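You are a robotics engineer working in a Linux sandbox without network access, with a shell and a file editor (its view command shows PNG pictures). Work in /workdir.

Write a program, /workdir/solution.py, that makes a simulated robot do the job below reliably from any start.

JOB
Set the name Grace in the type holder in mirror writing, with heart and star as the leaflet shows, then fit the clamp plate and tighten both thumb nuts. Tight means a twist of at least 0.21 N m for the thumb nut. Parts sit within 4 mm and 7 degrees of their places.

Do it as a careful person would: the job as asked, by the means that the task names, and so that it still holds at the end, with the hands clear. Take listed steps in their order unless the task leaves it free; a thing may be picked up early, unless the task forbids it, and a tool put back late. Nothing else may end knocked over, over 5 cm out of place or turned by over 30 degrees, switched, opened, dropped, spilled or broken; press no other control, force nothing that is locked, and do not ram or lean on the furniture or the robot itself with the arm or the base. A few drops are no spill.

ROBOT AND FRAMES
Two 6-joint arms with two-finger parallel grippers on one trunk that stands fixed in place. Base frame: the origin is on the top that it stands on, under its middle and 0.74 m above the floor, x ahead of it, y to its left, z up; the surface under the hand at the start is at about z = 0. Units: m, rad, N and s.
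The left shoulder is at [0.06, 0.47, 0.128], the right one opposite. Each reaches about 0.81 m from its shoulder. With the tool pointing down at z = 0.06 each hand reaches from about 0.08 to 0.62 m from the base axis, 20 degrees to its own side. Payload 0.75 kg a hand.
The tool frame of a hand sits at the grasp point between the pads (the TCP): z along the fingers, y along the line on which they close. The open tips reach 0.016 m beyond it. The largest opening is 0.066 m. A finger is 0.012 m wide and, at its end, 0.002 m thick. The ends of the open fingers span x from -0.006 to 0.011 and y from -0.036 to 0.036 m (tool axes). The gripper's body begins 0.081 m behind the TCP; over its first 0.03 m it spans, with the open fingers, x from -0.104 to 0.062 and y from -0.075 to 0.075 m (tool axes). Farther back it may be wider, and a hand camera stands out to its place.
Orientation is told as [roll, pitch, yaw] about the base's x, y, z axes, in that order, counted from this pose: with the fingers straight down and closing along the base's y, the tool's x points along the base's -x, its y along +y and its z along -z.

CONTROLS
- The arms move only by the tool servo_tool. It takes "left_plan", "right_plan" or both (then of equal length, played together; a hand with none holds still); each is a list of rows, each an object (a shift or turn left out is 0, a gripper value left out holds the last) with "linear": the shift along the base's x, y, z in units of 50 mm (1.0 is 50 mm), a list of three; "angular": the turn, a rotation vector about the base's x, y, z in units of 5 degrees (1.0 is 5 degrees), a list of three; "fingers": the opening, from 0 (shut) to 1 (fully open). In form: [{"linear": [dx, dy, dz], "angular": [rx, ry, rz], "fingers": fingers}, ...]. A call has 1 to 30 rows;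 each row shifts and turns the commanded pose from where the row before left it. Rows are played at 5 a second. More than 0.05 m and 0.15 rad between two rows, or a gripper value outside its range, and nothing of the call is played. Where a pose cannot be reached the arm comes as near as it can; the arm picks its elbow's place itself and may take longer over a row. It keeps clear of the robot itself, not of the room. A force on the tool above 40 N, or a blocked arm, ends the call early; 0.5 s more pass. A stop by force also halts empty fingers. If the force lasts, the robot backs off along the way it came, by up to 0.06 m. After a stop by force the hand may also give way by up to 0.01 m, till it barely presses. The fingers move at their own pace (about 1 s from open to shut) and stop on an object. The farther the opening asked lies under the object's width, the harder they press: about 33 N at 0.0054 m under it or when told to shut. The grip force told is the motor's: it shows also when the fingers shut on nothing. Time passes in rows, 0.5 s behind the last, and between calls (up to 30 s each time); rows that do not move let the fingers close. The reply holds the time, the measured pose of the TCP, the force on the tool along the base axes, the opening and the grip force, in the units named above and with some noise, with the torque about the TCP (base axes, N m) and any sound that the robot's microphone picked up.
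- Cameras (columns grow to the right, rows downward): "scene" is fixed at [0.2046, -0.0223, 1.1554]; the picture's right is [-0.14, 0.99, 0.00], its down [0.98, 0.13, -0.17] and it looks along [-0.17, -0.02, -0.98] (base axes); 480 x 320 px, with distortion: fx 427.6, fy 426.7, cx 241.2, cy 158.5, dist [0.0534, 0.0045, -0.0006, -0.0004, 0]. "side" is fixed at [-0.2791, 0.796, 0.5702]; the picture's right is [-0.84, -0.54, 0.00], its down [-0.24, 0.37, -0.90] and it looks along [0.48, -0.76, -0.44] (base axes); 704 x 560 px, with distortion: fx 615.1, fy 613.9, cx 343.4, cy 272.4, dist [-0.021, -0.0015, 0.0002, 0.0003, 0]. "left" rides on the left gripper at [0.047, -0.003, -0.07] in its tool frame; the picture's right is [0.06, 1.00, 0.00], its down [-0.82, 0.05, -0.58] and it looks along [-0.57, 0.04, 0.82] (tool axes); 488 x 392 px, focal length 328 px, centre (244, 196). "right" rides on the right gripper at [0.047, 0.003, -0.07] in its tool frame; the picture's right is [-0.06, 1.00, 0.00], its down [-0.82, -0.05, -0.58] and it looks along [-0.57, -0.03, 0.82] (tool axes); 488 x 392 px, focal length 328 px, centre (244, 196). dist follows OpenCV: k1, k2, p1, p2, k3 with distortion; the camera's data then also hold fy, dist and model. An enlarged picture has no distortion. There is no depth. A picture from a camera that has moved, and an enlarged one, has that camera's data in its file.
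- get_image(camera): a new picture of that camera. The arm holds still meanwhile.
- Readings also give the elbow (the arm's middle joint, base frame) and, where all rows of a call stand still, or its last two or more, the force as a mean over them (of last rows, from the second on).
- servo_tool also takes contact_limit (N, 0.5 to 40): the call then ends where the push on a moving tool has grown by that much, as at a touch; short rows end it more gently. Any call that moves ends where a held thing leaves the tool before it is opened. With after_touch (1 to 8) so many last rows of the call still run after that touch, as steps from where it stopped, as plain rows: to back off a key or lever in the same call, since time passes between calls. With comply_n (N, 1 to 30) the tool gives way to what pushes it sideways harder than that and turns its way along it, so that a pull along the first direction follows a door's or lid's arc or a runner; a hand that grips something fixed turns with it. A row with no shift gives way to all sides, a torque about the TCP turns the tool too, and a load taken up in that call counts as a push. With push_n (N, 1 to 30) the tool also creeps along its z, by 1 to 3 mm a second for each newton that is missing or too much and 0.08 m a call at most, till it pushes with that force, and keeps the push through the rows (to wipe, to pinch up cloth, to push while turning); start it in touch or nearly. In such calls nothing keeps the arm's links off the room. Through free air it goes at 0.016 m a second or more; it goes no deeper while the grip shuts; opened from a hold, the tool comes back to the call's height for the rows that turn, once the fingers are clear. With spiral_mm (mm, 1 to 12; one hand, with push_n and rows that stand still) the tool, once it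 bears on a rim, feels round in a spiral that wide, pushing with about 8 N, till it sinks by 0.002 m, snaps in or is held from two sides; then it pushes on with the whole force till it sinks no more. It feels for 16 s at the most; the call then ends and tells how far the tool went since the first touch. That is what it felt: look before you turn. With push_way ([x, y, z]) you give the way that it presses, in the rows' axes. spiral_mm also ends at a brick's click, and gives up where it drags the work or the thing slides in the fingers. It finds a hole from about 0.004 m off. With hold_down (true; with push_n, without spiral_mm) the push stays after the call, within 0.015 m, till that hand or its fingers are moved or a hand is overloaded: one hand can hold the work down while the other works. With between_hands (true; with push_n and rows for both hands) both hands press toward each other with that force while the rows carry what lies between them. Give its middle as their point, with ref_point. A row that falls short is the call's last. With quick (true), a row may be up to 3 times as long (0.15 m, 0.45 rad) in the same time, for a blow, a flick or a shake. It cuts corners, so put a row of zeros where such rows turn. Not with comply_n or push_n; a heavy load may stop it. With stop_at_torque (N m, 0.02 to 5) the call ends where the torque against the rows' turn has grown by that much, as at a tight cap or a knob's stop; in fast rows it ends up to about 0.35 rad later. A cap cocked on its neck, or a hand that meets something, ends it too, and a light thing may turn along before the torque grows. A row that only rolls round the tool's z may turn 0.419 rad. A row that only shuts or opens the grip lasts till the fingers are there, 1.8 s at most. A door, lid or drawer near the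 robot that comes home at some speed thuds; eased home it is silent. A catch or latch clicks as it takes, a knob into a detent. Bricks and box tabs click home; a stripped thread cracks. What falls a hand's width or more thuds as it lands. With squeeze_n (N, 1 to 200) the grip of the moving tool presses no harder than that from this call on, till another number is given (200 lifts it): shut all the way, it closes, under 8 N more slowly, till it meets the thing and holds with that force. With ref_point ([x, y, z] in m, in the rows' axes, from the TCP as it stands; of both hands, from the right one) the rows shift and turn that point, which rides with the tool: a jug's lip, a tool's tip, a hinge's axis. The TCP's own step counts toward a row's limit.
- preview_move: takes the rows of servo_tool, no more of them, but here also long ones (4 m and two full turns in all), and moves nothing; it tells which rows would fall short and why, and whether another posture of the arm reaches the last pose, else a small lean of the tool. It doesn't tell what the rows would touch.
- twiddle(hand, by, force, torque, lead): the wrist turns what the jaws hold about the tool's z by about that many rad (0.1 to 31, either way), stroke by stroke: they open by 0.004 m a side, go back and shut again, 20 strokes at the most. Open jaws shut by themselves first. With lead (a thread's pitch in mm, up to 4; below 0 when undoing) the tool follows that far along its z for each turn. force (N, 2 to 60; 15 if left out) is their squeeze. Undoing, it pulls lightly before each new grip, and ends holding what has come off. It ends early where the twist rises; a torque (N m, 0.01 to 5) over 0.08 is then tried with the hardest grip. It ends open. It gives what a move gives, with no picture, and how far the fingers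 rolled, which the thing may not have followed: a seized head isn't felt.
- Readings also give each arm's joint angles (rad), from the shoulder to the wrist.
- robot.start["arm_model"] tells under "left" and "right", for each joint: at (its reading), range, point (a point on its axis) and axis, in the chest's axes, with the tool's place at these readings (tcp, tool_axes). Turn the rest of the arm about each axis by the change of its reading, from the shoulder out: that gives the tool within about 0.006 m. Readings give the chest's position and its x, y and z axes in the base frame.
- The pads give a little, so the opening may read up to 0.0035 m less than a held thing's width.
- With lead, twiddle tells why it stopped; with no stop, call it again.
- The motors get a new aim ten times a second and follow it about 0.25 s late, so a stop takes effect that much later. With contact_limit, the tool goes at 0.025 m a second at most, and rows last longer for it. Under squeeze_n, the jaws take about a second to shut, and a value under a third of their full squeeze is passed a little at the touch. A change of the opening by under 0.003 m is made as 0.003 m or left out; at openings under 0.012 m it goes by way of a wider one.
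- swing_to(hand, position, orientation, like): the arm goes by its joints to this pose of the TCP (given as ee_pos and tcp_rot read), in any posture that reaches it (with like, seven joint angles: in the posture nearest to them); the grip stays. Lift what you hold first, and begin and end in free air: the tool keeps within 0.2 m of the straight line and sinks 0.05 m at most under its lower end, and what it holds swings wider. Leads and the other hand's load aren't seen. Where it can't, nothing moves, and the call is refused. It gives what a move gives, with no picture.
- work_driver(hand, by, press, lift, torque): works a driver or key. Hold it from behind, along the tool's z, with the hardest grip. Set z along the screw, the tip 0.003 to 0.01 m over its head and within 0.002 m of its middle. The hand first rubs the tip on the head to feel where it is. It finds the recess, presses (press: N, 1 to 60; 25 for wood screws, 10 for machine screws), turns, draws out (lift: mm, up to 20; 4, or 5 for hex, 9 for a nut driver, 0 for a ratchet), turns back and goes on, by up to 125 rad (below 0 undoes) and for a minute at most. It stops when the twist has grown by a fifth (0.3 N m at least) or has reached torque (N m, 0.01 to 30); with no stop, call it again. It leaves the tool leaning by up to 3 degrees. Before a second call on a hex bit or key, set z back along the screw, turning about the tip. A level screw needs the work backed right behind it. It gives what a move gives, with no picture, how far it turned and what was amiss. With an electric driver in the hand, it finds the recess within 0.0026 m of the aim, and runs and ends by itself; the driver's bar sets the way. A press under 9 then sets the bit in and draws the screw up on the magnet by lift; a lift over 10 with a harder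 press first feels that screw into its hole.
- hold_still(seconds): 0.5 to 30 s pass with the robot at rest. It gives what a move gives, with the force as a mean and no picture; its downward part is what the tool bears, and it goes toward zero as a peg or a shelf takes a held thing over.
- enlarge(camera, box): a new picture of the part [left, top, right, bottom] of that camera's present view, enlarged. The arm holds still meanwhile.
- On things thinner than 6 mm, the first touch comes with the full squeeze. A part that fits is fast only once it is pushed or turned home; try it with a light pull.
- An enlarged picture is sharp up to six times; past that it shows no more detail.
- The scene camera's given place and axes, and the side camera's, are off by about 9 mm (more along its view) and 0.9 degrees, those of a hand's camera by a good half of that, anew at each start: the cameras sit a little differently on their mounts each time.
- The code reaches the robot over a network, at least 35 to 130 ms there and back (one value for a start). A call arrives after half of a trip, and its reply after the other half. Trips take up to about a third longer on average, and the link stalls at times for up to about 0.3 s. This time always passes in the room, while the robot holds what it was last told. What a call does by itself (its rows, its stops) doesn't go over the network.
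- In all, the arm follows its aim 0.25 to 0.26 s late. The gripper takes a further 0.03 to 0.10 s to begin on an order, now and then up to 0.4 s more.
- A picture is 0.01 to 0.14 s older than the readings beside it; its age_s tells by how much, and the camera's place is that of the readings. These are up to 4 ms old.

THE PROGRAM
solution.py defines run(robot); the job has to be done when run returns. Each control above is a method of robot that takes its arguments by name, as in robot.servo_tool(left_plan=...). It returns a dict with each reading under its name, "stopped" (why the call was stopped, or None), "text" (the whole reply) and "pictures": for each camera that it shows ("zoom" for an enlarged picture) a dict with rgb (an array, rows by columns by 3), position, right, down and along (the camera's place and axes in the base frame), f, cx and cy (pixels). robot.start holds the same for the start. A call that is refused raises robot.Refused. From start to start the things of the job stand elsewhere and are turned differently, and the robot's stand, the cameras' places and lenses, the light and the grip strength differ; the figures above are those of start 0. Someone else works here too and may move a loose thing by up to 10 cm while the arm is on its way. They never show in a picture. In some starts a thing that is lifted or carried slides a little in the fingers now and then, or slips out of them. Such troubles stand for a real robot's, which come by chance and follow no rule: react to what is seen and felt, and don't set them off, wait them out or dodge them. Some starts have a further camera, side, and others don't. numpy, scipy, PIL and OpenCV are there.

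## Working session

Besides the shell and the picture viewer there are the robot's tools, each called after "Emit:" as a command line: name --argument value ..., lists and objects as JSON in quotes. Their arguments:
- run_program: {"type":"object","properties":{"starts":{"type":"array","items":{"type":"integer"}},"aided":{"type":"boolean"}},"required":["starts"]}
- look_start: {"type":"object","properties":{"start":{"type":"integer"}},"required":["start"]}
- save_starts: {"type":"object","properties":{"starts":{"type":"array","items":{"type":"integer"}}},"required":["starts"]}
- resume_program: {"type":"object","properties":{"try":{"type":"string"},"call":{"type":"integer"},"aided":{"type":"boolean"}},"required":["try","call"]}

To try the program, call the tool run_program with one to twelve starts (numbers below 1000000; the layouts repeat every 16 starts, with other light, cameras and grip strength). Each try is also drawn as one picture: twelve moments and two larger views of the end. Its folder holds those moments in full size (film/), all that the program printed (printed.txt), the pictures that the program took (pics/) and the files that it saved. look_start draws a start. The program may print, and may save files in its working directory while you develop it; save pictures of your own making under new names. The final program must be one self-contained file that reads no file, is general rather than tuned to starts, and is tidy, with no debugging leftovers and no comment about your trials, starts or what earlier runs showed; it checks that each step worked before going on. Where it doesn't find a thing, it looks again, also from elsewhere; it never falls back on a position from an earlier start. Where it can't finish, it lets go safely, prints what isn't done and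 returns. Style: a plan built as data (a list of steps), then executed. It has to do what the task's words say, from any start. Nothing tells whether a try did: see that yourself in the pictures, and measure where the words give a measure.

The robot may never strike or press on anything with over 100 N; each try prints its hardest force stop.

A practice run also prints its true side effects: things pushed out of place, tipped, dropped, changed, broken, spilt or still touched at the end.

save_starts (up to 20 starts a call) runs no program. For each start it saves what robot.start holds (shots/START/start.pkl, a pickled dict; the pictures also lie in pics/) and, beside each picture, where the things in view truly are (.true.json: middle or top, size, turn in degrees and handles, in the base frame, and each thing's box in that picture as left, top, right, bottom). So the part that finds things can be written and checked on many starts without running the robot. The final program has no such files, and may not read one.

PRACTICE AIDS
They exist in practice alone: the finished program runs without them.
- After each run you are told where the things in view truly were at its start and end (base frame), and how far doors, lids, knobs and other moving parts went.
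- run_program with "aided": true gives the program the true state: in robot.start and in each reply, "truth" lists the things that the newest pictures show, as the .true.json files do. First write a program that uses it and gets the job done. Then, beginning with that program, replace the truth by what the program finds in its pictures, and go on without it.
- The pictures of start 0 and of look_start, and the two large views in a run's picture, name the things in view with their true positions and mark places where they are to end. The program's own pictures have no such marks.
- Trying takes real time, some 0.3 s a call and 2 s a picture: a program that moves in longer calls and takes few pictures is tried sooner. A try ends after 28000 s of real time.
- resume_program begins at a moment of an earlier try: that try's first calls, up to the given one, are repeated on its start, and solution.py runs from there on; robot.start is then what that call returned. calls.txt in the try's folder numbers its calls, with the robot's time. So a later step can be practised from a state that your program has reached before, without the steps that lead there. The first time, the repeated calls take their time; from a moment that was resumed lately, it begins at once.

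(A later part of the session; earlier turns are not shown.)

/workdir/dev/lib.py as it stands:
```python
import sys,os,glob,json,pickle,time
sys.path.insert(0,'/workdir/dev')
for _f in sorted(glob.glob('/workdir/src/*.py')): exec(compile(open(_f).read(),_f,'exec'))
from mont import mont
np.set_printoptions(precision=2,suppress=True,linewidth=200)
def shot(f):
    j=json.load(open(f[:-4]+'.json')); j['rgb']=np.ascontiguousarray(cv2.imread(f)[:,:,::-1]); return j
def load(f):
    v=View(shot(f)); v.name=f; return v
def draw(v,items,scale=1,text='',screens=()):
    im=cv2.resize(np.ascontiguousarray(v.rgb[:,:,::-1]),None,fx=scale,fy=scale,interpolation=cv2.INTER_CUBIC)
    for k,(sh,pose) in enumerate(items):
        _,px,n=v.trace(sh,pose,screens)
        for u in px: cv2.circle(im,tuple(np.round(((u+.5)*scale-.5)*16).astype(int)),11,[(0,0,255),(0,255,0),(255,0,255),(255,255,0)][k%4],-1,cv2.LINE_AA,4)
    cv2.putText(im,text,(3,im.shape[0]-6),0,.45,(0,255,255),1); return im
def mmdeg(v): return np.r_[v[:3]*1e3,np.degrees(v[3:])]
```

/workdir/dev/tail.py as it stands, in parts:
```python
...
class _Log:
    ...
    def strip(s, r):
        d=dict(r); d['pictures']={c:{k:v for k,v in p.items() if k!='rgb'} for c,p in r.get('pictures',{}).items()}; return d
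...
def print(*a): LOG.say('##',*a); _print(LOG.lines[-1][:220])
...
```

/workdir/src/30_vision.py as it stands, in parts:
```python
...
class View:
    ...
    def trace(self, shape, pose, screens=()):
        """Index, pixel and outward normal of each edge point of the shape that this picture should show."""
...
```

```bash
cd /workdir && awk '/STEP measure the gap/,/STEP tighten the far/' runs/042_start117/trace.txt | grep -v -E " roll |swing_to" | cut -c1-190 | head -190
```

```text
370 t430 STEP measure the gap that is left
372 t435   hover st0.83 E0.71 C0.73 A0.78 R0.77 G0.87 HO0.89 rowX [-53.7 -35.9 -19.8  -2.3  15.8  33.8]
374 t437   hover st0.90 E0.76 C0.78 A0.58 R0.77 G0.83 HO0.83 rowX [-53.6 -35.8 -19.7  -2.2  15.9  33.9]
374 t437 STEP set the type heart
374 t437   pick right heart False [  0.   0.   0.   0. 180.   0.] 0.0321
380 t447   go l heart [ 1.   0.  44.8] miss [ 3.1 -1.8  1.3  0.1 -0.2 -0.3] F [-0.1, 0.2, -0.9] he0.77
382 t449   go l heart [ 1.   0.  44.8] miss [ 2.8 -1.2  0.6  0.1 -0.3 -0.1] F [0.8, -1.4, 0.3] he0.81
384 t450   go l heart [ 1.   0.  44.8] miss [ 1.3 -0.3  0.6 -0.  -0.1 -0.3] F [0.5, -1.6, 0.3] he0.79
386 t452   go l heart [ 1.   0.  28.2] miss [ 0.8 -0.2  0.1 -0.   0.1 -0.2] F [0.9, 0.3, 0.5] he0.71
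389 t455   pick left heart True [ -1.9  -0.  -28.3   0.    0.1   0.3] 0.0201
396 t468   put_down left [0.9, -2.1, 0.8]
401 t475   go r heart [-1.   0.  44.8] miss [ 0.1 -0.1 -0.4  0.   0.   0.1] F [0.1, 1.2, -1.2] he0.81
403 t477   go r heart [-1.   0.  28.2] miss [ 0.4 -0.6  0.8 -0.1  0.1  0.1] F [-1.1, -0.5, -0.2] he0.73
406 t480   pick right heart True [ -0.6  -0.  -28.9   0.2  -0.2 179.7] 0.0201
408 t483   hover he0.79 he0.79 HO0.94 R0.94 G0.00 rowX [-54.2 -36.4 -20.4  -2.9  15.2  33.2]
410 t485   go r holder [59.2  0.  21. ] miss [-0.6  0.8  5.7  0.4  0.6  0.1] F [1.3, 1.3, -0.5] he0.80 he0.81 HO0.92 R0.93 G0.97
412 t487   go r holder [59.2  0.  21. ] miss [ 0.4 -0.8  1.1 -0.1  0.2  0.1] F [-0.1, -0.3, 0.0] he0.79 he0.79 HO0.94 R0.96 G0.97
414 t489   go r holder [57.2  0.   7. ] miss [ 3.5 -0.4 -0.6 -0.1 -0.4  0.2] F [-0.1, -2.2, -1.7] he0.75 he0.76 HO0.91 R0.94 G0.97
416 t490   go r holder [57.2  0.   7. ] miss [ 1.8  0.1 -1.2  0.  -0.1  0.3] F [-1.7, -1.4, -1.7] he0.79 he0.81 HO0.89 R0.95 G0.96
416 t490   enter [53.2  0.   0. ]
418 t492   go r holder [53.2  0.   2. ] miss [ 1.8 -0.5 -0.5 -0.2 -0.3 -0. ] F [-0.3, -1.4, -1.4] he0.77 he0.78 HO0.94 R0.96 G0.96
420 t494   go r holder [53.2  0.   2. ] miss [ 0.2 -0.1  0.1 -0.1 -0.2 -0.1] F [-0.3, -2.2, -1.9] he0.80 he0.80 HO0.89 R0.96 G0.92
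422 t496   go r holder [53.2  0.  -4.7] miss [-1.8  0.1 -0.2 -0.5  1.1 -0. ] F [1.0, 2.4, -1.4] he0.70 he0.84 HO0.87 R0.95 G0.95
424 t498   go r holder [53.2  0.  -9. ] miss [-0.4  0.3  1.7  0.   0.5  0. ] F [-0.2, -0.9, -0.6] he0.68 he0.75 HO0.87 R0.96 G0.93
426 t499   go r holder [49.6  1.5 -8. ] miss [-0.9 -1.3  0.6 -0.6  5.1 -0.1] F [-2.0, -2.2, -0.6] he0.68 he0.82 HO0.89 R0.97 G0.96
430 t502 ## set the type heart: heart does not sit right
439 t513   go r heart [-1.   0.  44.8] miss [ 0.5 -1.2  1.4  0.1  0.1  0.3] F [0.5, 1.7, 0.6] he0.71
441 t515   go r heart [-1.   0.  28.2] miss [ 2.  -1.3  0.6 -0.1  0.   0.2] F [0.0, -0.1, 0.4] he0.78
443 t517   go r heart [-1.   0.  28.2] miss [ 2.8 -0.6 -0.6 -0.1 -0.3  0.1] F [-1.0, -1.8, -0.8] he0.78
445 t518   go r heart [-1.   0.  28.2] miss [ 1.6 -0.1 -0.4 -0.1 -0.2  0.1] F [-1.5, -2.1, 0.1] he0.76
448 t521   pick right heart True [  0.1  -0.  -28.    0.9  -0.1 180. ] 0.0201
450 t523   hover he0.83 HO0.96 R0.96 G0.00 rowX [-54.8 -37.1 -21.1  -3.6  14.5  32.4]
452 t525   go r holder [57.7  0.  21. ] miss [-0.4  0.7  0.9  0.  -0.7 -0.4] F [1.2, 1.5, -0.6] he0.82 HO0.97 R0.96 G0.92
454 t527   go r holder [55.7  0.   7. ] miss [ 0.8 -0.3  1.4  0.  -0.1 -0.1] F [0.8, 2.4, 0.0] he0.79 he0.79 HO0.93 R0.95 G0.97
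454 t527   enter [51.7  0.   0. ]
456 t528   go r holder [51.7  0.   2. ] miss [ 2.5 -0.4  0.4 -0.1 -0.2 -0.2] F [-1.3, 0.2, -1.8] he0.77 he0.78 HO0.89 R0.96 G0.96
458 t530   go r holder [51.7  0.   2. ] miss [ 1.6 -0.4 -0.5  0.2 -0.2  0.2] F [0.5, -0.1, -1.4] he0.79 he0.79 HO0.93 R0.96 G0.95
460 t532   go r holder [51.7  0.   2. ] miss [ 1.6 -0.5 -0.5  0.2 -0.2 -0. ] F [-0.8, -2.1, -1.3] he0.78 he0.79 HO0.95 R0.97 G0.95
462 t533   go r holder [51.7  0.   2. ] miss [ 0.8 -0.8 -0.1 -0.1  0.   0.1] F [-0.5, -1.2, -1.6] he0.77 he0.77 HO0.92 R0.97 G0.96
464 t535   go r holder [51.7  0.  -4.7] miss [-0.6  0.4  0.9 -0.   0.4 -0. ] F [-0.3, 1.4, -1.2] he0.77 he0.77 HO0.90 R0.96 G0.94
466 t537   go r holder [51.7  0.  -9. ] miss [-0.5  0.4  2.4  0.   0.   0.1] F [-1.5, -1.3, 6.7] he0.64 he0.63 HO0.89 R0.96 G0.91
468 t539   go r holder [48.1  1.5 -8. ] miss [ 1.5 -1.2  0.6 -0.2  2.3 -0.2] F [-3.1, -8.9, 1.0] he0.57 he0.77 HO0.92 R0.96 G0.91
472 t542   check heart [-0.5  0.4  0.2 -0.2  0.   0. ] he0.81
472 t542 STEP measure the row
474 t547   hover st0.94 E0.79 C0.65 A0.74 R0.84 G0.80 he0.85 HO0.91 rowX [-54.2 -36.4 -20.4  -2.9  15.2  33.1  51.9]
476 t550   hover st0.90 E0.75 C0.78 A0.60 R0.71 G0.80 he0.82 HO0.88 rowX [-54.2 -36.4 -20.4  -2.9  15.2  33.   51.9]
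476 t550 STEP fit the clamp plate
481 t560   go r plate [ 2.   0.  26.8] miss [-1.7  2.6  0.7  0.5  0.1  0.2] F [-0.8, 0.2, 0.0] PL0.94
483 t562   go r plate [ 2.   0.  26.8] miss [-0.5  0.7  0.3 -0.1  0.   0.2] F [-0.4, -0.4, 0.4] PL0.90
486 t564   go r plate [ 2.   0.  16.8] miss [-0.4  0.5  0.   0.2  0.1 -0.2] F [-1.0, 0.1, 0.0] PL0.90
489 t567   go r plate [ 2.   0.  16.8] miss [-0.6  0.6 -0.1  0.1  0.2 -0. ] F [2.3, 1.2, 0.5] PL0.91
492 t570   pick right plate True [ -1.4   0.  -16.6  -0.1  -0.3  -0. ] 0.0435
494 t574   hover PL0.79 PL0.79 st0.90 E0.84 C0.81 A0.80 R0.80 rowX [-54.2 -36.4 -20.4  -2.9  15.2  33.   51.9]
496 t577   go r holder [ 0.  0. 22.] miss [-2.4  1.   1.1  0.1  0.5  0. ] F [1.0, 1.8, -2.3] PL0.84 st0.95 E0.86 C0.78 A0.75 R0.84
498 t578   go r holder [ 0.  0. 22.] miss [-0.4  0.1 -0.1 -0.1  0.2  0. ] F [0.0, 1.3, -3.1] PL0.87 st0.94 E0.85 C0.90 A0.82 R0.85
498 t578   enter [ 0.  0. 16.]
500 t580   go r holder [ 0.  0. 18.] miss [-0.   0.3  2.3  0.1  0.   0.1] F [-0.2, -1.6, -3.6] PL0.85 st0.93 E0.92 C0.88 A0.80 R0.94
502 t581   go r holder [ 0.  0. 18.] miss [-0.1 -0.2  0.6 -0.   0.4  0. ] F [-0.1, 1.3, -2.8] PL0.71 PL0.79 st0.91 E0.87 C0.85 A0.85 R0.95
504 t584   go r holder [ 0.   0.  12.6] miss [ 0.8 -0.4 -0.2 -0.3 -0.   0. ] F [1.1, -0.4, -3.5] PL0.90 st0.65 E0.79 C0.79 A0.86 R0.96
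506 t585   go r holder [0.  1.5 7. ] miss [ 0.1 -1.3  0.6  0.4 -0.  -0.1] F [0.1, -0.4, -3.0] PL0.85 st0.78 E0.92 C0.89 A0.87 R0.98
508 t587   go r holder [0. 1. 1.] miss [ 0.4 -0.6  0.6 -0.4 -0.4  0.1] F [0.8, -1.9, -0.3] PL0.91 st0.84 E0.95 C0.91 A0.89 R0.95
512 t590   check plate [ 0.3  0.5  1.5 -0.2 -0.3  0.1] PL0.96
512 t590 STEP screw on the far nut
517 t596   go r far nut [ 0.5  0.2 37.7] miss [ 0.7 -0.5  1.3  0.  -0.1  0.8] F [1.1, 1.7, 0.4] NU0.93
519 t598   go r far nut [ 0.5  0.2 19.7] miss [-0.7 -0.5  1.1 -0.2 -0.   0.1] F [-0.5, -0.3, -0.4] NU0.91
522 t601   pick right far nut True [  0.1   0.  -20.9   0.2   0.1 -20.3] 0.0264
524 t606   hover NU0.96 st0.86 E0.85 PL0.79 rowX [-54.2 -36.3 -20.4  -2.9  15.3  33.1  51.9]
526 t608   go r holder [-97.5  12.   36. ] miss [-0.7 -0.7 -0.7 -0.3  0.1 -0.4] F [-1.6, -2.3, -1.6] NU0.97 st0.83 E0.84 PL0.78 ST0.92
528 t610   go r holder [-98.5   0.2  23. ] miss [-1.8  0.9 -0.3 -0.2  0.1  0.1] F [0.5, 3.4, 1.1] NU0.97 st0.81 E0.86 PL0.93
528 t610   enter [-98.5   0.2  16. ]
530 t611   go r holder [-98.5   0.2  18. ] miss [-0.4  0.5  1.6 -0.1  0.1  0.1] F [-0.1, -1.3, -0.8] NU0.96 st0.83 E0.84 PL0.96
532 t613   go r holder [-98.5   0.2  18. ] miss [-1.4 -0.3  1.2 -0.1  0.3 -0.3] F [0.2, 0.0, -1.0] NU0.97 st0.79 E0.85 PL0.98
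534 t614   go r holder [-98.5   0.2  18. ] miss [ 0.6 -0.8 -0.1 -0.3 -0.2  0.1] F [-0.2, -1.4, -1.7] NU0.97 st0.85 E0.84 PL0.97
536 t616   go r holder [-98.5   0.2  12.6] miss [-0.6 -0.3  3.8 -0.2  0.1 -0. ] F [0.6, 0.7, 0.9] NU0.97 st0.82 E0.83 PL0.95
538 t617   go r holder [-98.5   0.2  18. ] miss [ 0.4 -0.3 -1.7  0.  -0.2 -0.2] F [0.6, 1.2, -1.6] NU0.97 st0.84 E0.82 PL0.96
540 t618   go r holder [-98.5   0.2  18. ] miss [ 0.5 -0.5 -1.3 -0.1 -0.3 -0.2] F [1.0, -1.0, -1.2] NU0.97 st0.84 E0.84 PL0.96
542 t620   go r holder [-98.5   0.2  12.6] miss [-0.7 -0.4  3.7 -0.2  0.1 -0.1] F [1.2, -1.4, 3.9] NU0.97 st0.84 E0.84 PL0.96
544 t622   go r holder [-97.9   0.2  18. ] miss [-0.4  0.3 -0.  -0.2 -0.1 -0. ] F [-0.2, 1.7, -1.6] NU0.97 st0.81 E0.85 PL0.96
546 t623   go r holder [-97.9   0.2  12.6] miss [-1.3  0.2  3.9 -0.1  0.3  0. ] F [-0.8, 0.3, 2.7] NU0.97 st0.82 E0.82 PL0.95
548 t624   go r holder [-99.1   0.2  18. ] miss [ 0.9 -0.  -0.2 -0.3 -0.1 -0.1] F [-0.2, 0.3, -1.1] NU0.97 st0.83 E0.82 PL0.96
550 t626   go r holder [-99.1   0.2  18. ] miss [-0.1  0.7  0.1 -0.1  0.1 -0.1] F [0.7, 0.4, -0.4] NU0.97 st0.79 E0.83 PL0.94
552 t628   go r holder [-99.1   0.2  12.6] miss [-1.4  1.   4.4  0.   0.3 -0. ] F [1.2, 1.2, 3.8] NU0.97 st0.81 E0.81 PL0.93
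554 t629   go r holder [-98.5  -0.4  18. ] miss [-0.7  0.3  0.2 -0.   0.1  0.2] F [0.2, 4.0, -1.1] NU0.97 st0.81 E0.83 PL0.95
556 t630   go r holder [-98.5  -0.4  18. ] miss [-0.4  0.2 -0.1 -0.1  0.1  0.1] F [0.7, 1.2, -0.2] NU0.97 st0.84 E0.86 PL0.95
558 t632   go r holder [-98.5  -0.4  12.6] miss [-0.8  0.4  3.9  0.2  0.3  0.1] F [0.5, -0.6, -0.4] NU0.97 st0.83 E0.87 PL0.93
560 t633   go r holder [-98.5   0.8  18. ] miss [-0.8 -0.4 -0.  -0.1  0.1 -0.1] F [-0.1, 2.0, -0.8] NU0.97 st0.86 E0.84 PL0.98
562 t635   go r holder [-98.5   0.8  18. ] miss [-0.4  0.1  0.   0.1  0.1  0.2] F [0.0, 1.2, -1.3] NU0.97 st0.83 E0.83 PL0.94
564 t636   go r holder [-98.5   0.8  12.6] miss [-0.9 -0.4  4.2 -0.   0.3  0.1] F [-1.4, -1.4, 0.1] NU0.97 st0.82 E0.84 PL0.95
566 t638   go r holder [-98.5   0.2  18. ] miss [ 0.8  0.1 -1.   0.  -0.2  0.1] F [-0.3, -1.7, -2.3] NU0.97 st0.84 E0.80 PL0.95
568 t639   go r holder [-98.5   0.2  18. ] miss [ 0.1  0.  -0.3 -0.  -0.  -0. ] F [0.8, 1.5, -1.0] NU0.97 st0.85 E0.83 PL0.93
570 t641   go r holder [-98.5   0.2  12.6] miss [-1.7  0.3  4.4  0.1  0.4 -0. ] F [-0.4, -1.7, -0.4] NU0.97 st0.82 E0.82 PL0.95
572 t642   go r holder [-97.9  -0.4  18. ] miss [-1.1  0.4  0.1 -0.   0.2 -0. ] F [0.0, 3.1, -0.3] NU0.97 st0.78 E0.82 PL0.95
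574 t644   go r holder [-97.9  -0.4  18. ] miss [ 0.2  0.3  0.2 -0.  -0.1 -0. ] F [1.2, 2.1, -0.6] NU0.97 st0.87 E0.83 PL0.95
576 t646   go r holder [-97.9  -0.4  12.6] miss [-2.3  0.5  4.4  0.2  0.7 -0.1] F [-0.4, -0.9, -0.1] NU0.97 st0.80 E0.83 PL0.95
578 t647   go r holder [-99.1   0.8  18. ] miss [ 0.2 -0.8  1.3 -0.2  0.1  0.4] F [-0.7, -2.0, -0.6] NU0.97 st0.84 E0.82 PL0.96
580 t648   go r holder [-99.1   0.8  18. ] miss [ 0.1  0.2  1.7  0.1  0.1 -0.2] F [-1.3, -3.0, -1.5] NU0.97 st0.82 E0.83 PL0.95
582 t650   go r holder [-99.1   0.8  18. ] miss [-0.7  0.2  0.  -0.   0.2  0.1] F [-0.2, -1.5, -1.1] NU0.97 st0.85 E0.84 PL0.94
584 t651   go r holder [-99.1   0.8  12.6] miss [-2.4  0.5  4.4  0.1  0.4  0.1] F [-1.1, -2.5, 0.6] NU0.97 st0.80 E0.83 PL0.96
586 t653   go r holder [-99.1  -0.4  18. ] miss [-0.4  1.1 -0.8  0.1 -0.1  0.1] F [0.3, -0.9, -0.2] NU0.97 st0.81 E0.82 PL0.96
588 t654   go r holder [-99.1  -0.4  18. ] miss [-1.8  0.3  1.   0.   0.3  0.1] F [0.2, -0.6, -1.6] NU0.97 st0.83 E0.81 PL0.96
590 t656   go r holder [-99.1  -0.4  18. ] miss [-1.2  0.3  1.1  0.   0.2  0.1] F [0.3, 2.5, 0.3] NU0.97 st0.79 E0.82 PL0.96
592 t657   go r holder [-99.1  -0.4  18. ] miss [-0.7  0.2  1.2 -0.   0.1  0.1] F [0.2, 0.6, -0.7] NU0.97 st0.82 E0.83 PL0.96
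594 t659   go r holder [-99.1  -0.4  12.6] miss [-1.7  0.   4.3  0.   0.6 -0. ] F [0.1, 0.7, 1.0] NU0.97 st0.83 E0.82 PL0.95
596 t660   go r holder [-97.9   0.8  18. ] miss [-0.  -0.2 -0.9 -0.2 -0.1 -0.1] F [-0.1, -0.1, -0.6] NU0.97 st0.81 E0.83 PL0.95
598 t662   go r holder [-97.9   0.8  12.6] miss [-1.5  0.2  4.3  0.1  0.2 -0. ] F [0.7, -0.4, 1.1] NU0.97 st0.79 E0.83 PL0.93
600 t663   go r holder [-98.5   0.2  18. ] miss [ 0.6  0.8 -0.7  0.1 -0.2 -0.1] F [-0.3, -0.6, -2.0] NU0.97 st0.84 E0.82 PL0.94
602 t665   go r holder [-98.5   0.2  18. ] miss [-0.5 -0.  -0.1 -0.   0.1  0. ] F [0.4, 0.3, -1.4] NU0.97 st0.83 E0.83 PL0.96
604 t666   go r holder [-98.5   0.2  12.6] miss [-1.6  0.   4.3 -0.   0.5 -0. ] F [0.6, -0.4, -0.6] NU0.97 st0.81 E0.81 PL0.95
604 t666 ## screw on the far nut: far nut does not go in
610 t673   hover NU0.96 st0.80 E0.85 PL0.93 rowX [-54.3 -36.2 -20.3  -2.8  15.3  33.1  52. ]
612 t674   go r holder [-97.5  12.   36. ] miss [-1.3  0.3  1.4  0.1  0.3  0.1] F [-0.3, -1.5, -1.9] NU0.99 st0.79 E0.82 PL0.86 ST0.92
614 t676   go r holder [-98.3   0.3  23. ] miss [0.1 0.7 1.1 0.  0.1 0.2] F [-0.8, -1.6, -1.5] NU0.97 st0.81 E0.84 PL0.95
614 t676   enter [-98.3   0.3  16. ]
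616 t678   go r holder [-98.3   0.3  18. ] miss [-1.  -0.5  0.5 -0.1  0.  -0.1] F [0.9, 1.5, 0.3] NU0.99 st0.85 E0.84 PL0.96
618 t680   go r holder [-98.3   0.3  18. ] miss [-1.5  0.5  0.4  0.1  0.2 -0. ] F [-0.2, 2.7, 0.8] NU0.99 st0.83 E0.79 PL0.96
620 t681   go r holder [-98.3   0.3  18. ] miss [-0.7 -0.7 -0.4 -0.2  0.1 -0.1] F [-0.1, 1.5, -0.8] NU0.97 st0.79 E0.83 PL0.95
622 t682   go r holder [-98.3   0.3  12.6] miss [-0.6 -0.2  3.4 -0.   0.2 -0.2] F [-0.6, 1.4, 1.0] NU0.99 st0.85 E0.81 PL0.95
624 t684   go r holder [-98.3   0.3  18. ] miss [ 0.9 -0.1 -1.3 -0.  -0.3 -0.1] F [0.4, 2.3, -1.7] NU0.99 st0.82 E0.82 PL0.96
626 t685   go r holder [-98.3   0.3  18. ] miss [-0.5 -0.7 -0.7 -0.2  0.   0.2] F [-0.3, 2.6, -0.3] NU0.99 st0.86 E0.83 PL0.95
628 t687   go r holder [-98.3   0.3  12.6] miss [-0.8 -0.1  3.7 -0.1  0.2 -0.1] F [-0.1, 0.7, 1.5] NU0.99 st0.84 E0.84 PL0.95
630 t689   go r holder [-97.7   0.3  18. ] miss [ 0.6 -0.   0.8 -0.  -0.1  0. ] F [-0.5, 0.3, -1.4] NU1.00 st0.88 E0.85 PL0.96
632 t690   go r holder [-97.7   0.3  18. ] miss [ 0.8  0.1  0.9  0.  -0.2  0. ] F [-0.2, -2.3, -1.7] NU1.00 st0.86 E0.84 PL0.96
634 t691   go r holder [-97.7   0.3  18. ] miss [-0.2 -0.4  0.9 -0.2  0.1 -0.1] F [-0.7, -0.4, -0.6] NU1.00 st0.89 E0.83 PL0.96
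636 t693   go r holder [-97.7   0.3  12.6] miss [-1.3 -0.1  3.7  0.   0.3  0. ] F [-1.2, -1.5, 0.6] NU0.99 st0.86 E0.82 PL0.93
638 t695   go r holder [-98.9   0.3  18. ] miss [ 0.7 -0.3 -0.2 -0.1 -0.1 -0.1] F [-0.5, -0.7, -1.1] NU1.00 st0.82 E0.83 PL0.96
640 t696   go r holder [-98.9   0.3  18. ] miss [-0.4 -0.  -0.1 -0.   0.2 -0.1] F [-0.4, -2.9, -0.2] NU0.99 st0.88 E0.86 PL0.94
642 t698   go r holder [-98.9   0.3  12.6] miss [-1.6  0.6  4.3  0.1  0.4  0.1] F [0.1, -0.3, 1.8] NU1.00 st0.85 E0.83 PL0.96
644 t699   go r holder [-98.3  -0.3  18. ] miss [-0.2  0.5 -0.9 -0.1 -0.1  0.1] F [0.9, 0.1, -1.4] NU1.00 st0.85 E0.83 PL0.96
646 t701   go r holder [-98.3  -0.3  12.6] miss [-1.7  0.7  4.2  0.   0.3  0.1] F [-0.3, -1.5, 0.3] NU1.00 st0.86 E0.81 PL0.96
648 t702   go r holder [-98.3   0.9  18. ] miss [ 0.6  0.  -0.6  0.  -0.3  0.1] F [-0.2, -3.6, -2.1] NU1.00 st0.84 E0.84 PL0.94
650 t704   go r holder [-98.3   0.9  12.6] miss [-2.   0.4  4.2 -0.1  0.4 -0. ] F [-0.6, 0.1, 0.5] NU1.00 st0.79 E0.84 PL0.94
652 t705   go r holder [-98.3   0.3  18. ] miss [-1.2  0.7  0.1 -0.   0.3  0.1] F [-0.2, 0.6, -1.7] NU1.00 st0.84 E0.84 PL0.92
654 t707   go r holder [-98.3   0.3  18. ] miss [ 0.6 -0.4  0.5 -0.1 -0.2  0. ] F [-1.2, -1.1, -0.6] NU1.00 st0.84 E0.85 PL0.96
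656 t708   go r holder [-98.3   0.3  12.6] miss [-1.7  0.1  4.3  0.1  0.6  0.1] F [0.0, -0.4, 0.0] NU1.00 st0.88 E0.82 PL0.96
658 t710   go r holder [-97.7  -0.3  18. ] miss [-0.2  0.1 -0.7 -0.  -0.   0. ] F [-0.7, -2.8, -2.4] NU1.00 st0.82 E0.83 PL0.94
660 t711   go r holder [-97.7  -0.3  12.6] miss [-2.1  0.5  4.2  0.   0.5 -0. ] F [-0.4, -1.9, -1.1] NU1.00 st0.81 E0.83 PL0.93
662 t713   go r holder [-98.9   0.9  18. ] miss [ 0.3 -0.8 -0.6 -0.   0.1 -0.1] F [0.4, -0.1, -1.4] NU1.00 st0.87 E0.80 PL0.96
664 t714   go r holder [-98.9   0.9  18. ] miss [-1.2 -0.4  1.8 -0.   0.1  0.3] F [0.4, 1.0, -1.0] NU1.00 st0.89 E0.82 PL0.91
666 t716   go r holder [-98.9   0.9  18. ] miss [ 0.3 -0.1  0.5 -0.  -0.   0. ] F [-0.3, 0.3, -0.5] NU1.00 st0.85 E0.82 PL0.93
668 t717   go r holder [-98.9   0.9  12.6] miss [-2.5  0.5  4.3  0.1  0.8  0. ] F [0.2, 1.6, 2.3] NU1.00 st0.87 E0.87 PL0.92
670 t719   go r holder [-98.9  -0.3  18. ] miss [-0.4  0.6 -0.7  0.   0.1 -0.1] F [0.2, -0.6, -1.7] NU1.00 st0.84 E0.83 PL0.96
672 t720   go r holder [-98.9  -0.3  12.6] miss [-1.8  0.3  4.3 -0.   0.6 -0.1] F [0.1, -1.2, -0.7] NU1.00 st0.84 E0.84 PL0.95
674 t722   go r holder [-97.7   0.9  18. ] miss [-1.1  1.2 -0.3 -0.1  0.2  0.1] F [0.1, 2.1, -1.3] NU1.00 st0.89 E0.86 PL0.94
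676 t723   go r holder [-97.7   0.9  18. ] miss [-0.8  0.7  1.   0.   0.2  0.1] F [1.4, 2.9, -1.1] NU1.00 st0.88 E0.85 PL0.93
678 t725   go r holder [-97.7   0.9  18. ] miss [-0.2 -1.1  0.8 -0.2  0.  -0.1] F [-0.3, -0.4, -1.9] NU1.00 st0.86 E0.82 PL0.96
680 t726   go r holder [-97.7   0.9  18. ] miss [-0.5 -0.6  1.  -0.1  0.1 -0.1] F [-0.8, -1.0, -0.6] NU1.00 st0.86 E0.83 PL0.94
682 t728   go r holder [-97.7   0.9  12.6] miss [-1.8  0.3  4.2  0.   0.3 -0.1] F [0.0, 1.2, 1.7] NU1.00 st0.84 E0.84 PL0.94
684 t729   go r holder [-98.3   0.3  18. ] miss [ 0.6 -0.8 -1.   0.  -0.3  0.2] F [0.2, -0.9, -2.4] NU1.00 st0.81 E0.84 PL0.94
686 t731   go r holder [-98.3   0.3  18. ] miss [-0.4  0.7  0.5  0.1  0.2 -0.1] F [-0.4, 0.9, -1.4] NU1.00 st0.84 E0.84 PL0.92
688 t732   go r holder [-98.3   0.3  12.6] miss [-1.6  0.8  4.3  0.1  0.4 -0.2] F [1.3, 0.3, -0.8] NU1.00 st0.85 E0.87 PL0.96
688 t732 ## screw on the far nut: far nut does not go in
694 t739   hover NU0.99 st0.82 E0.85 PL0.89 rowX [-54.3 -36.1 -20.3  -2.8  15.4  33.2  52. ]
696 t740   go r holder [-97.5  12.   36. ] miss [-1.8 -0.2  2.1  0.   0.3 -0.2] F [0.1, -0.9, -1.6] NU1.00 st0.80 E0.84 PL0.67 ST0.92
698 t742   go r holder [-97.5  12.   36. ] miss [-1.2 -0.   1.   0.1  0.3  0.3] F [0.0, -1.1, -1.5] NU1.00 st0.80 E0.83 PL0.64 ST0.94
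700 t744   go r holder [-98.3   0.2  23. ] miss [-0.3  0.9  0.6 -0.   0.1 -0.1] F [0.4, 1.8, -0.4] NU1.00 st0.89 E0.87 PL0.94
700 t744   enter [-98.3   0.2  16. ]
702 t745   go r holder [-98.3   0.2  18. ] miss [-1.  -0.4  1.5  0.1  0.3 -0.1] F [1.3, -0.2, 0.4] NU1.00 st0.86 E0.86 PL0.94
704 t747   go r holder [-98.3   0.2  18. ] miss [-0.2 -0.4  0.4  0.   0.   0.1] F [0.3, 0.5, -0.6] NU1.00 st0.88 E0.81 PL0.96
706 t748   go r holder [-98.3   0.2  12.6] miss [-0.1 -0.5 -0.9 -0.9 -0.1  0.2] F [-0.6, 0.7, -5.5] NU0.97 st0.82 E0.83 PL0.93
708 t750   go r holder [-98.3   0.2   8.7] miss [-0.4 -0.2  2.9 -0.6  0.  -0.3] F [-1.0, -2.2, 5.7] NU0.99 st0.84 E0.85 PL0.93
713 t757   stroke far nut False [-98.3   0.3  11.5   0.    0.    0. ]  tool [ 0.57 -0.54 -2.28 -0.07 -0.11 -0.04] sag [-2. -1. -6.  3. -7. -5.]
715 t758   go r holder [-97.7   0.8  27.3] miss [ 2.5 -0.4 -1.1 -0.8 -0.6  0.3] F [0.7, -0.5, -0.5] st0.98 E0.00 PL0.86 NU0.98
717 t760   go r holder [-97.7   0.8  27.3] miss [ 0.2  0.6 -1.  -0.2 -0.  -0.1] F [0.0, 1.0, 0.6] st1.00 E0.00 PL0.91 NU0.95
723 t770   stroke far nut False [ -98.     0.2   11.1    0.7   -0.4 -162. ]  tool [ 0.46 -0.61 -2.16 -0.09 -0.11 -0.04] sag [  5.  -5.  -6. -12. -15.  10.]
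725 t771   go r holder [-97.6   0.8  27.3] miss [ 0.1 -0.5 -0.3 -0.  -0.1  0.2] F [0.0, -0.2, -0.7] st1.00 E0.00 PL0.87 NU0.84
731 t781   stroke far nut False [-97.9   0.3  10.6  -0.4  -0.5  39.6]  tool [ 0.48 -0.52 -2.16 -0.08 -0.11 -0.04] sag [  5.  -5.  -5. -12. -15.  12.]
733 t782   go r holder [-97.4   0.9  27.3] miss [-0.2  0.1  0.   0.  -0.   0. ] F [0.1, 0.8, 0.3] st0.97 E0.00 PL0.93 NU0.89
739 t792   stroke far nut False [ -97.9    0.3   10.2    0.6   -0.7 -120. ]  tool [ 0.46 -0.52 -2.15 -0.08 -0.13 -0.04] sag [  5.  -6.  -5. -11. -15.  11.]
741 t794   go r holder [-97.4   0.8  27.3] miss [-0.1 -0.   0.6  0.1  0.1 -0.1] F [-0.2, 2.5, -0.1] st1.00 E0.00 PL0.89 NU0.96
747 t804   stroke far nut False [-97.8   0.2   9.8  -0.8  -0.5  77.8]  tool [ 0.47 -0.51 -2.16 -0.08 -0.13 -0.04] sag [  4.  -6.  -5. -11. -13.  10.]
749 t805   go r holder [-97.4   0.7  27.3] miss [ 0.4 -0.2  0.4 -0.1 -0.  -0.1] F [0.6, 1.3, 0.9] st1.00 E0.00 PL0.92 NU0.88
755 t815   stroke far nut False [-97.7   0.1   9.4   0.4  -0.9 -77.1]  tool [ 0.48 -0.51 -2.18 -0.08 -0.13 -0.04] sag [  4.  -5.  -5. -11. -14.  10.]
757 t816   go r holder [-97.2   0.7  27.3] miss [-0.1  0.   0.8 -0.2  0.1  0.1] F [-0.5, 0.5, -0.6] st1.00 E0.00 PL0.89 NU0.87
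763 t826   stroke far nut False [-97.7   0.1   8.9  -1.1  -0.2 124.3]  tool [ 0.48 -0.52 -2.15 -0.09 -0.12 -0.04] sag [  5.  -5.  -4. -13. -14.  12.]
765 t827   go r holder [-97.2   0.7  27.3] miss [-0.3  0.4  0.8  0.1  0.1  0.1] F [0.7, 0.9, 0.0] st1.00 E0.00 PL0.93 NU0.92
771 t837   stroke far nut False [-97.8   0.1   8.4   0.1  -1.  -37. ]  tool [ 0.48 -0.53 -2.14 -0.1  -0.12 -0.04] sag [  5.  -5.  -3. -12. -15.  12.]
773 t838   go r holder [-97.3   0.7  27.3] miss [ 1.2 -0.  -0.4  0.  -0.3  0.1] F [0.3, -0.8, -0.1] st1.00 E0.00 PL0.92 NU0.85
775 t840   go r holder [-97.3   0.7  27.3] miss [ 0.7 -0.7 -0.2 -0.3 -0.2  0.1] F [0.9, 0.9, -1.2] st0.98 E0.00 PL0.88 NU0.90
781 t850   stroke far nut False [-97.8   0.    8.1  -1.4   0.2 164.3]  tool [ 0.47 -0.52 -2.12 -0.09 -0.13 -0.04] sag [  5.  -6.  -2. -13. -18.  13.]
783 t851   go r holder [-97.4   0.5  27.3] miss [ 0.5 -0.  -0.   0.1  0.  -0. ] F [0.2, -1.3, -0.9] st1.00 E0.00 PL0.88 NU0.86
789 t861   stroke far nut False [-97.8  -0.1   7.6  -0.3  -0.9   9.2]  tool [ 0.47 -0.52 -2.11 -0.1  -0.12 -0.04] sag [  5.  -6.  -3. -12. -17.  12.]
791 t862   go r holder [-97.3   0.4  27.3] miss [ 1.3  0.5  0.4 -0.  -0.2 -0.1] F [0.4, 0.1, -0.9] st1.00 E0.00 PL0.88 NU0.89
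793 t863   go r holder [-97.3   0.4  27.3] miss [ 0.5 -0.   0.4  0.  -0.  -0. ] F [0.7, 0.3, 0.3] st1.00 E0.00 PL0.88 NU0.87
799 t874   stroke far nut False [ -97.8    0.     7.3    1.1   -0.7 -149.8]  tool [ 0.47 -0.51 -2.13 -0.1  -0.12 -0.04] sag [  5.  -6.  -3. -12. -19.  11.]
801 t875   go r holder [-97.3   0.5  27.3] miss [ 0.  -0.1  0.8 -0.   0.2 -0.1] F [-0.2, 1.5, -0.2] st1.00 E0.00 PL0.92 NU0.91
807 t885   stroke far nut False [-97.9  -0.    6.9  -0.7  -0.7  48.7]  tool [ 0.49 -0.51 -2.12 -0.1  -0.12 -0.04] sag [  5.  -5.  -4. -12. -17.  10.]
809 t886   go r holder [-97.4   0.5  27.3] miss [ 1.5 -0.3 -0.2 -0.2 -0.4  0.3] F [-0.4, 0.7, 0.1] st1.00 E0.00 PL0.88 NU0.89
811 t888   go r holder [-97.4   0.5  27.3] miss [ 0.6  0.2  0.1  0.  -0.2  0.2] F [0.2, 0.6, -0.3] st1.00 E0.00 PL0.91 NU0.86
817 t898   stroke far nut False [ -97.8    0.     6.3    0.6   -1.  -108.3]  tool [ 0.48 -0.51 -2.15 -0.11 -0.12 -0.04] sag [  5.  -5.  -2. -11. -22.  12.]
819 t899   go r holder [-97.4   0.6  27.3] miss [ 0.8 -0.4 -0.2 -0.2 -0.1  0.1] F [0.5, 1.0, 0.2] st1.00 E0.00 PL0.86 NU0.89
```

```bash
cd /workdir && cat > dev/ent.py <<'E'
import re,glob,sys
import numpy as np
for f in sorted(sum([glob.glob('runs/%s*/trace.txt'%r) for r in sys.argv[1:]],[])):
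    step=None; out=[]; cur=None
    for l in open(f):
        if 'STEP' in l: step=l.split('STEP')[1].strip().split()[-2:]; cur=None
        if '  enter' in l:
            e=np.array([float(x) for x in re.findall(r'-?\d+\.?\d*',l.split('enter')[1])]); cur=[step,e,[]]; out.append(cur); prev=None
        elif cur and ' go r holder' in l:
            g,m=[np.array([float(x) for x in s.split()]) for s in re.findall(r'\[([^\]]*)\]',l)[:2]]
            dz=g[2]-cur[1][2]
            if -5<dz<-3: cur[2].append((g[:2]-cur[1][:2],prev[:2],m[:3]))
            prev=m
        elif 'stroke' in l or 'check' in l: cur=None
    print(f.split('/')[1],' '.join('%s:%d'%(o[0][-2] if o[0][-1]=='nut' else o[0][-1],len(o[2])) for o in out))
    for o in out:
        if len(o[2])>1 and len(sys.argv)<0: pass
        if (o[0][-1] in('nut','plate')) and 'V' in __import__('os').environ:
            print('    ',o[0],o[1][:2],' | '.join('%+.1f%+.1f > %+.1f%+.1f z%.1f'%(*(a+p),*(a+m[:2]),m[2]) for a,p,m in o[2][:6]))
E
V=1 python3 dev/ent.py 033 034 042
```

```text
033_start79 star:1 E:1
033_start90 star:1 E:1 C:1 A:1 R:1 G:1 heart:1 plate:3 far:3 near:1
     ['clamp', 'plate'] [0. 0.] -0.2+0.0 > -1.1+0.5 z4.4 | -0.4+0.9 > -1.2+1.1 z4.3 | +1.3+0.0 > +1.0+0.1 z0.1
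     ['far', 'nut'] [-97.5   0.2] +0.5-0.6 > -0.8+0.8 z4.9 | +0.4+0.1 > -1.0+1.2 z4.8 | +0.5+0.1 > -0.0-1.0 z1.2
     ['near', 'nut'] [99.7 -0. ] -0.4+0.2 > -0.2+0.4 z1.0
033_start92 star:1 E:1 C:1 A:1 R:1 G:1 heart:1 plate:3 far:1 near:1
     ['clamp', 'plate'] [0. 0.] -0.1+0.1 > -0.7-0.3 z4.4 | -0.3-0.7 > -0.5-1.1 z4.2 | +1.3-0.8 > +0.8+0.7 z0.7
     ['far', 'nut'] [-97.8   0. ] +0.4+0.2 > +0.2-0.2 z-0.7
     ['near', 'nut'] [99.2 -0.2] +0.1-0.3 > -0.2+0.1 z0.5
034_start100 star:1 E:2 C:1 A:1 R:1 G:1 heart:1
034_start102 star:1 E:1 C:1 A:1
034_start103 
034_start104 star:1 E:1 C:1 A:1 R:1 G:1 heart:1 plate:1 far:2 near:3
     ['clamp', 'plate'] [0. 0.] -0.8-0.7 > +0.6-0.3 z0.9
     ['far', 'nut'] [-98.4  -0. ] +0.7+0.3 > -0.6+0.2 z2.8 | +0.5+0.2 > -0.1+0.2 z1.4
     ['near', 'nut'] [98.2  0.3] +0.7+0.6 > +0.1+1.3 z4.2 | -0.6-0.1 > -1.3+1.0 z4.0 | +1.0+0.2 > +0.4-0.6 z0.5
034_start107 star:1 E:1 C:1 A:1 R:1 G:1 heart:1 plate:1 far:1 near:2
     ['clamp', 'plate'] [0. 0.] -0.4-0.4 > -0.4+0.3 z0.7
     ['far', 'nut'] [-98.2   0.1] -0.8-0.2 > +0.3-0.8 z1.0
     ['near', 'nut'] [98.2  0. ] +0.6+0.7 > -0.4+1.8 z4.7 | +0.2-0.1 > +0.0-0.7 z-0.3
034_start109 star:1 E:1 C:1 A:1 R:1 G:1 heart:1 plate:1 far:8 near:3
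     ['clamp', 'plate'] [0. 0.] +0.1+0.5 > +1.3+0.2 z-1.1
     ['far', 'nut'] [-98.4   0.2] -0.3+0.6 > -0.6+1.2 z4.4 | -0.5+0.1 > -0.4+0.2 z4.1 | +1.3+0.3 > +0.0+0.2 z4.3 | +0.1+0.2 > -1.5+1.0 z4.8 | -0.5-0.7 > -1.7+0.3 z4.7 | -0.1+0.1 > -1.9+1.7 z4.7
     ['near', 'nut'] [98.3  0.3] +0.1+0.0 > -0.1-0.3 z4.1 | +0.1-0.4 > -0.1+0.3 z2.5 | +1.0+0.0 > +0.3-0.5 z0.8
034_start110 star:1 E:1 C:1
034_start97 star:1 E:1 C:1 A:1 R:1 G:1 heart:1 plate:2 far:1 near:1
     ['clamp', 'plate'] [0. 0.] -0.4+1.0 > -0.5+0.9 z5.3 | -0.2+0.4 > -0.1+0.3 z-1.1
     ['far', 'nut'] [-98.4   0.3] +0.3-0.4 > +0.0-0.7 z-0.3
     ['near', 'nut'] [98.6  0.2] +0.2-0.5 > +0.3-1.0 z0.2
042_start112 star:1 E:1 C:1 A:1 R:1 G:1 heart:1 plate:1 far:1 near:1
     ['clamp', 'plate'] [0. 0.] +0.0+0.1 > +0.4+0.4 z0.0
     ['far', 'nut'] [-98.8  -0.4] +0.7+0.0 > +0.5+0.2 z-0.1
     ['near', 'nut'] [98.6 -1.2] +0.3-0.2 > +0.3+0.2 z-0.1
042_start113 star:1 E:1 C:1 A:1 R:1 G:1 heart:1 plate:1 far:1 near:1
     ['clamp', 'plate'] [0. 0.] +0.7+0.0 > +0.4+0.7 z0.8
     ['far', 'nut'] [-97.8  -0. ] +0.5-0.4 > +0.0-0.6 z0.0
     ['near', 'nut'] [99.4  0.6] -0.1+0.1 > +0.0-1.1 z-0.2
042_start114 star:1 E:1 C:1 A:1 R:1 G:1 heart:1 plate:1 far:1 near:3
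     ['clamp', 'plate'] [0. 0.] -0.5-0.3 > +0.9-0.9 z1.1
     ['far', 'nut'] [-98.8  -0.1] +0.0-0.2 > +0.0-0.1 z-1.2
     ['near', 'nut'] [98.1  0.5] +0.7-0.6 > -1.2+0.9 z4.6 | +0.5+0.5 > -1.2+1.5 z4.6 | -0.1-0.3 > -0.2-0.6 z-0.6
042_start115 star:1 E:1 C:1 A:1 R:1 G:1 heart:1 plate:1 far:1 near:2
     ['clamp', 'plate'] [0. 0.] +0.6-0.2 > +0.8-0.4 z-0.8
     ['far', 'nut'] [-98.9   0. ] +0.0+0.0 > +0.2-0.4 z-0.9
     ['near', 'nut'] [97.8  0.3] +0.4-0.4 > -0.5+0.3 z4.4 | -0.2+0.1 > -0.1-0.9 z0.1
042_start116 star:1 E:1 C:1 A:1 R:1 G:1 heart:1 plate:1 far:1 near:1
     ['clamp', 'plate'] [0. 0.] -0.7+0.5 > +0.2+0.7 z-0.2
     ['far', 'nut'] [-98.6   0.1] +0.5-0.2 > +0.7-0.6 z1.6
     ['near', 'nut'] [98.5  0.6] +0.1+0.4 > +0.0-0.4 z-1.3
042_start117 star:1 E:1 C:1 A:1 R:1 G:1 heart:1 heart:1 plate:1 far:12 far:12 far:1 near:2
     ['clamp', 'plate'] [0. 0.] -0.1-0.2 > +0.8-0.4 z-0.2
     ['far', 'nut'] [-98.5   0.2] +0.6-0.8 > -0.6-0.3 z3.8 | +0.5-0.5 > -0.7-0.4 z3.7 | +0.2+0.3 > -0.7+0.2 z3.9 | -0.7+0.7 > -2.0+1.0 z4.4 | -0.4-0.4 > -0.8-0.2 z3.9 | -0.4+0.7 > -0.9+0.2 z4.2
     ['far', 'nut'] [-98.3   0.3] -0.7-0.7 > -0.6-0.2 z3.4 | -0.5-0.7 > -0.8-0.1 z3.7 | +0.4-0.4 > -0.7-0.1 z3.7 | -1.0+0.0 > -2.2+0.6 z4.3 | -0.2-0.1 > -1.7+0.1 z4.2 | +0.6+0.6 > -2.0+1.0 z4.2
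     ['far', 'nut'] [-98.3   0.2] -0.2-0.4 > -0.1-0.5 z-0.9
     ['near', 'nut'] [98.4  0.1] -0.4+0.0 > -0.5+0.2 z4.0 | -0.3-0.4 > -0.6-0.5 z1.5
```

```bash
cd /workdir && cat dev/pick.py | head -40; python3 dev/pick.py 042_start117 1 3 424 426 429 430 468 472
```

```text
# python3 dev/pick.py RUN scale cols call call ... : overlays of chosen calls (nearest picture at or after)
from lib import *
from show import loadrun,getshape
d=glob.glob('runs/'+sys.argv[1]+'*')[0]; L,N,P=loadrun(d); sc=float(sys.argv[2]); ims=[]
for c in map(int,sys.argv[4:]):
    i=min(k for k in P if k>=c); v=load(P[i]); ns=[n for n in N if n['call']==i]
    if ns: v.clear=cv2.imdecode(ns[0]['clear'],0)
    im=cv2.resize(np.ascontiguousarray(v.rgb[:,:,::-1]),None,fx=sc,fy=sc,interpolation=cv2.INTER_CUBIC)
    if os.environ.get('G'): im=(255*(im/255.)**float(os.environ['G'])).astype(np.uint8)
    for k,n in enumerate(ns*(not os.environ.get('RAW'))):
        f=Fit(*n['fit']); _,px,_=v.trace(getshape(n['shape']),f.pose,[(getshape(s),p) for s,p in n['screens']])
        for u in px: cv2.circle(im,tuple(np.round(((u+.5)*sc-.5)*16).astype(int)),10,[(0,0,255),(0,255,0),(255,0,255),(255,255,0)][k%4],-1,cv2.LINE_AA,4)
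    cv2.putText(im,'%d '%i+' '.join('%s %.2f'%(n['shape'][:5],n['fit'][1]) for n in ns[:5]),(3,im.shape[0]-6),0,.45,(0,255,255),1); ims.append(im)
mont(ims,'tmp/a.png',int(sys.argv[3]),1)
```

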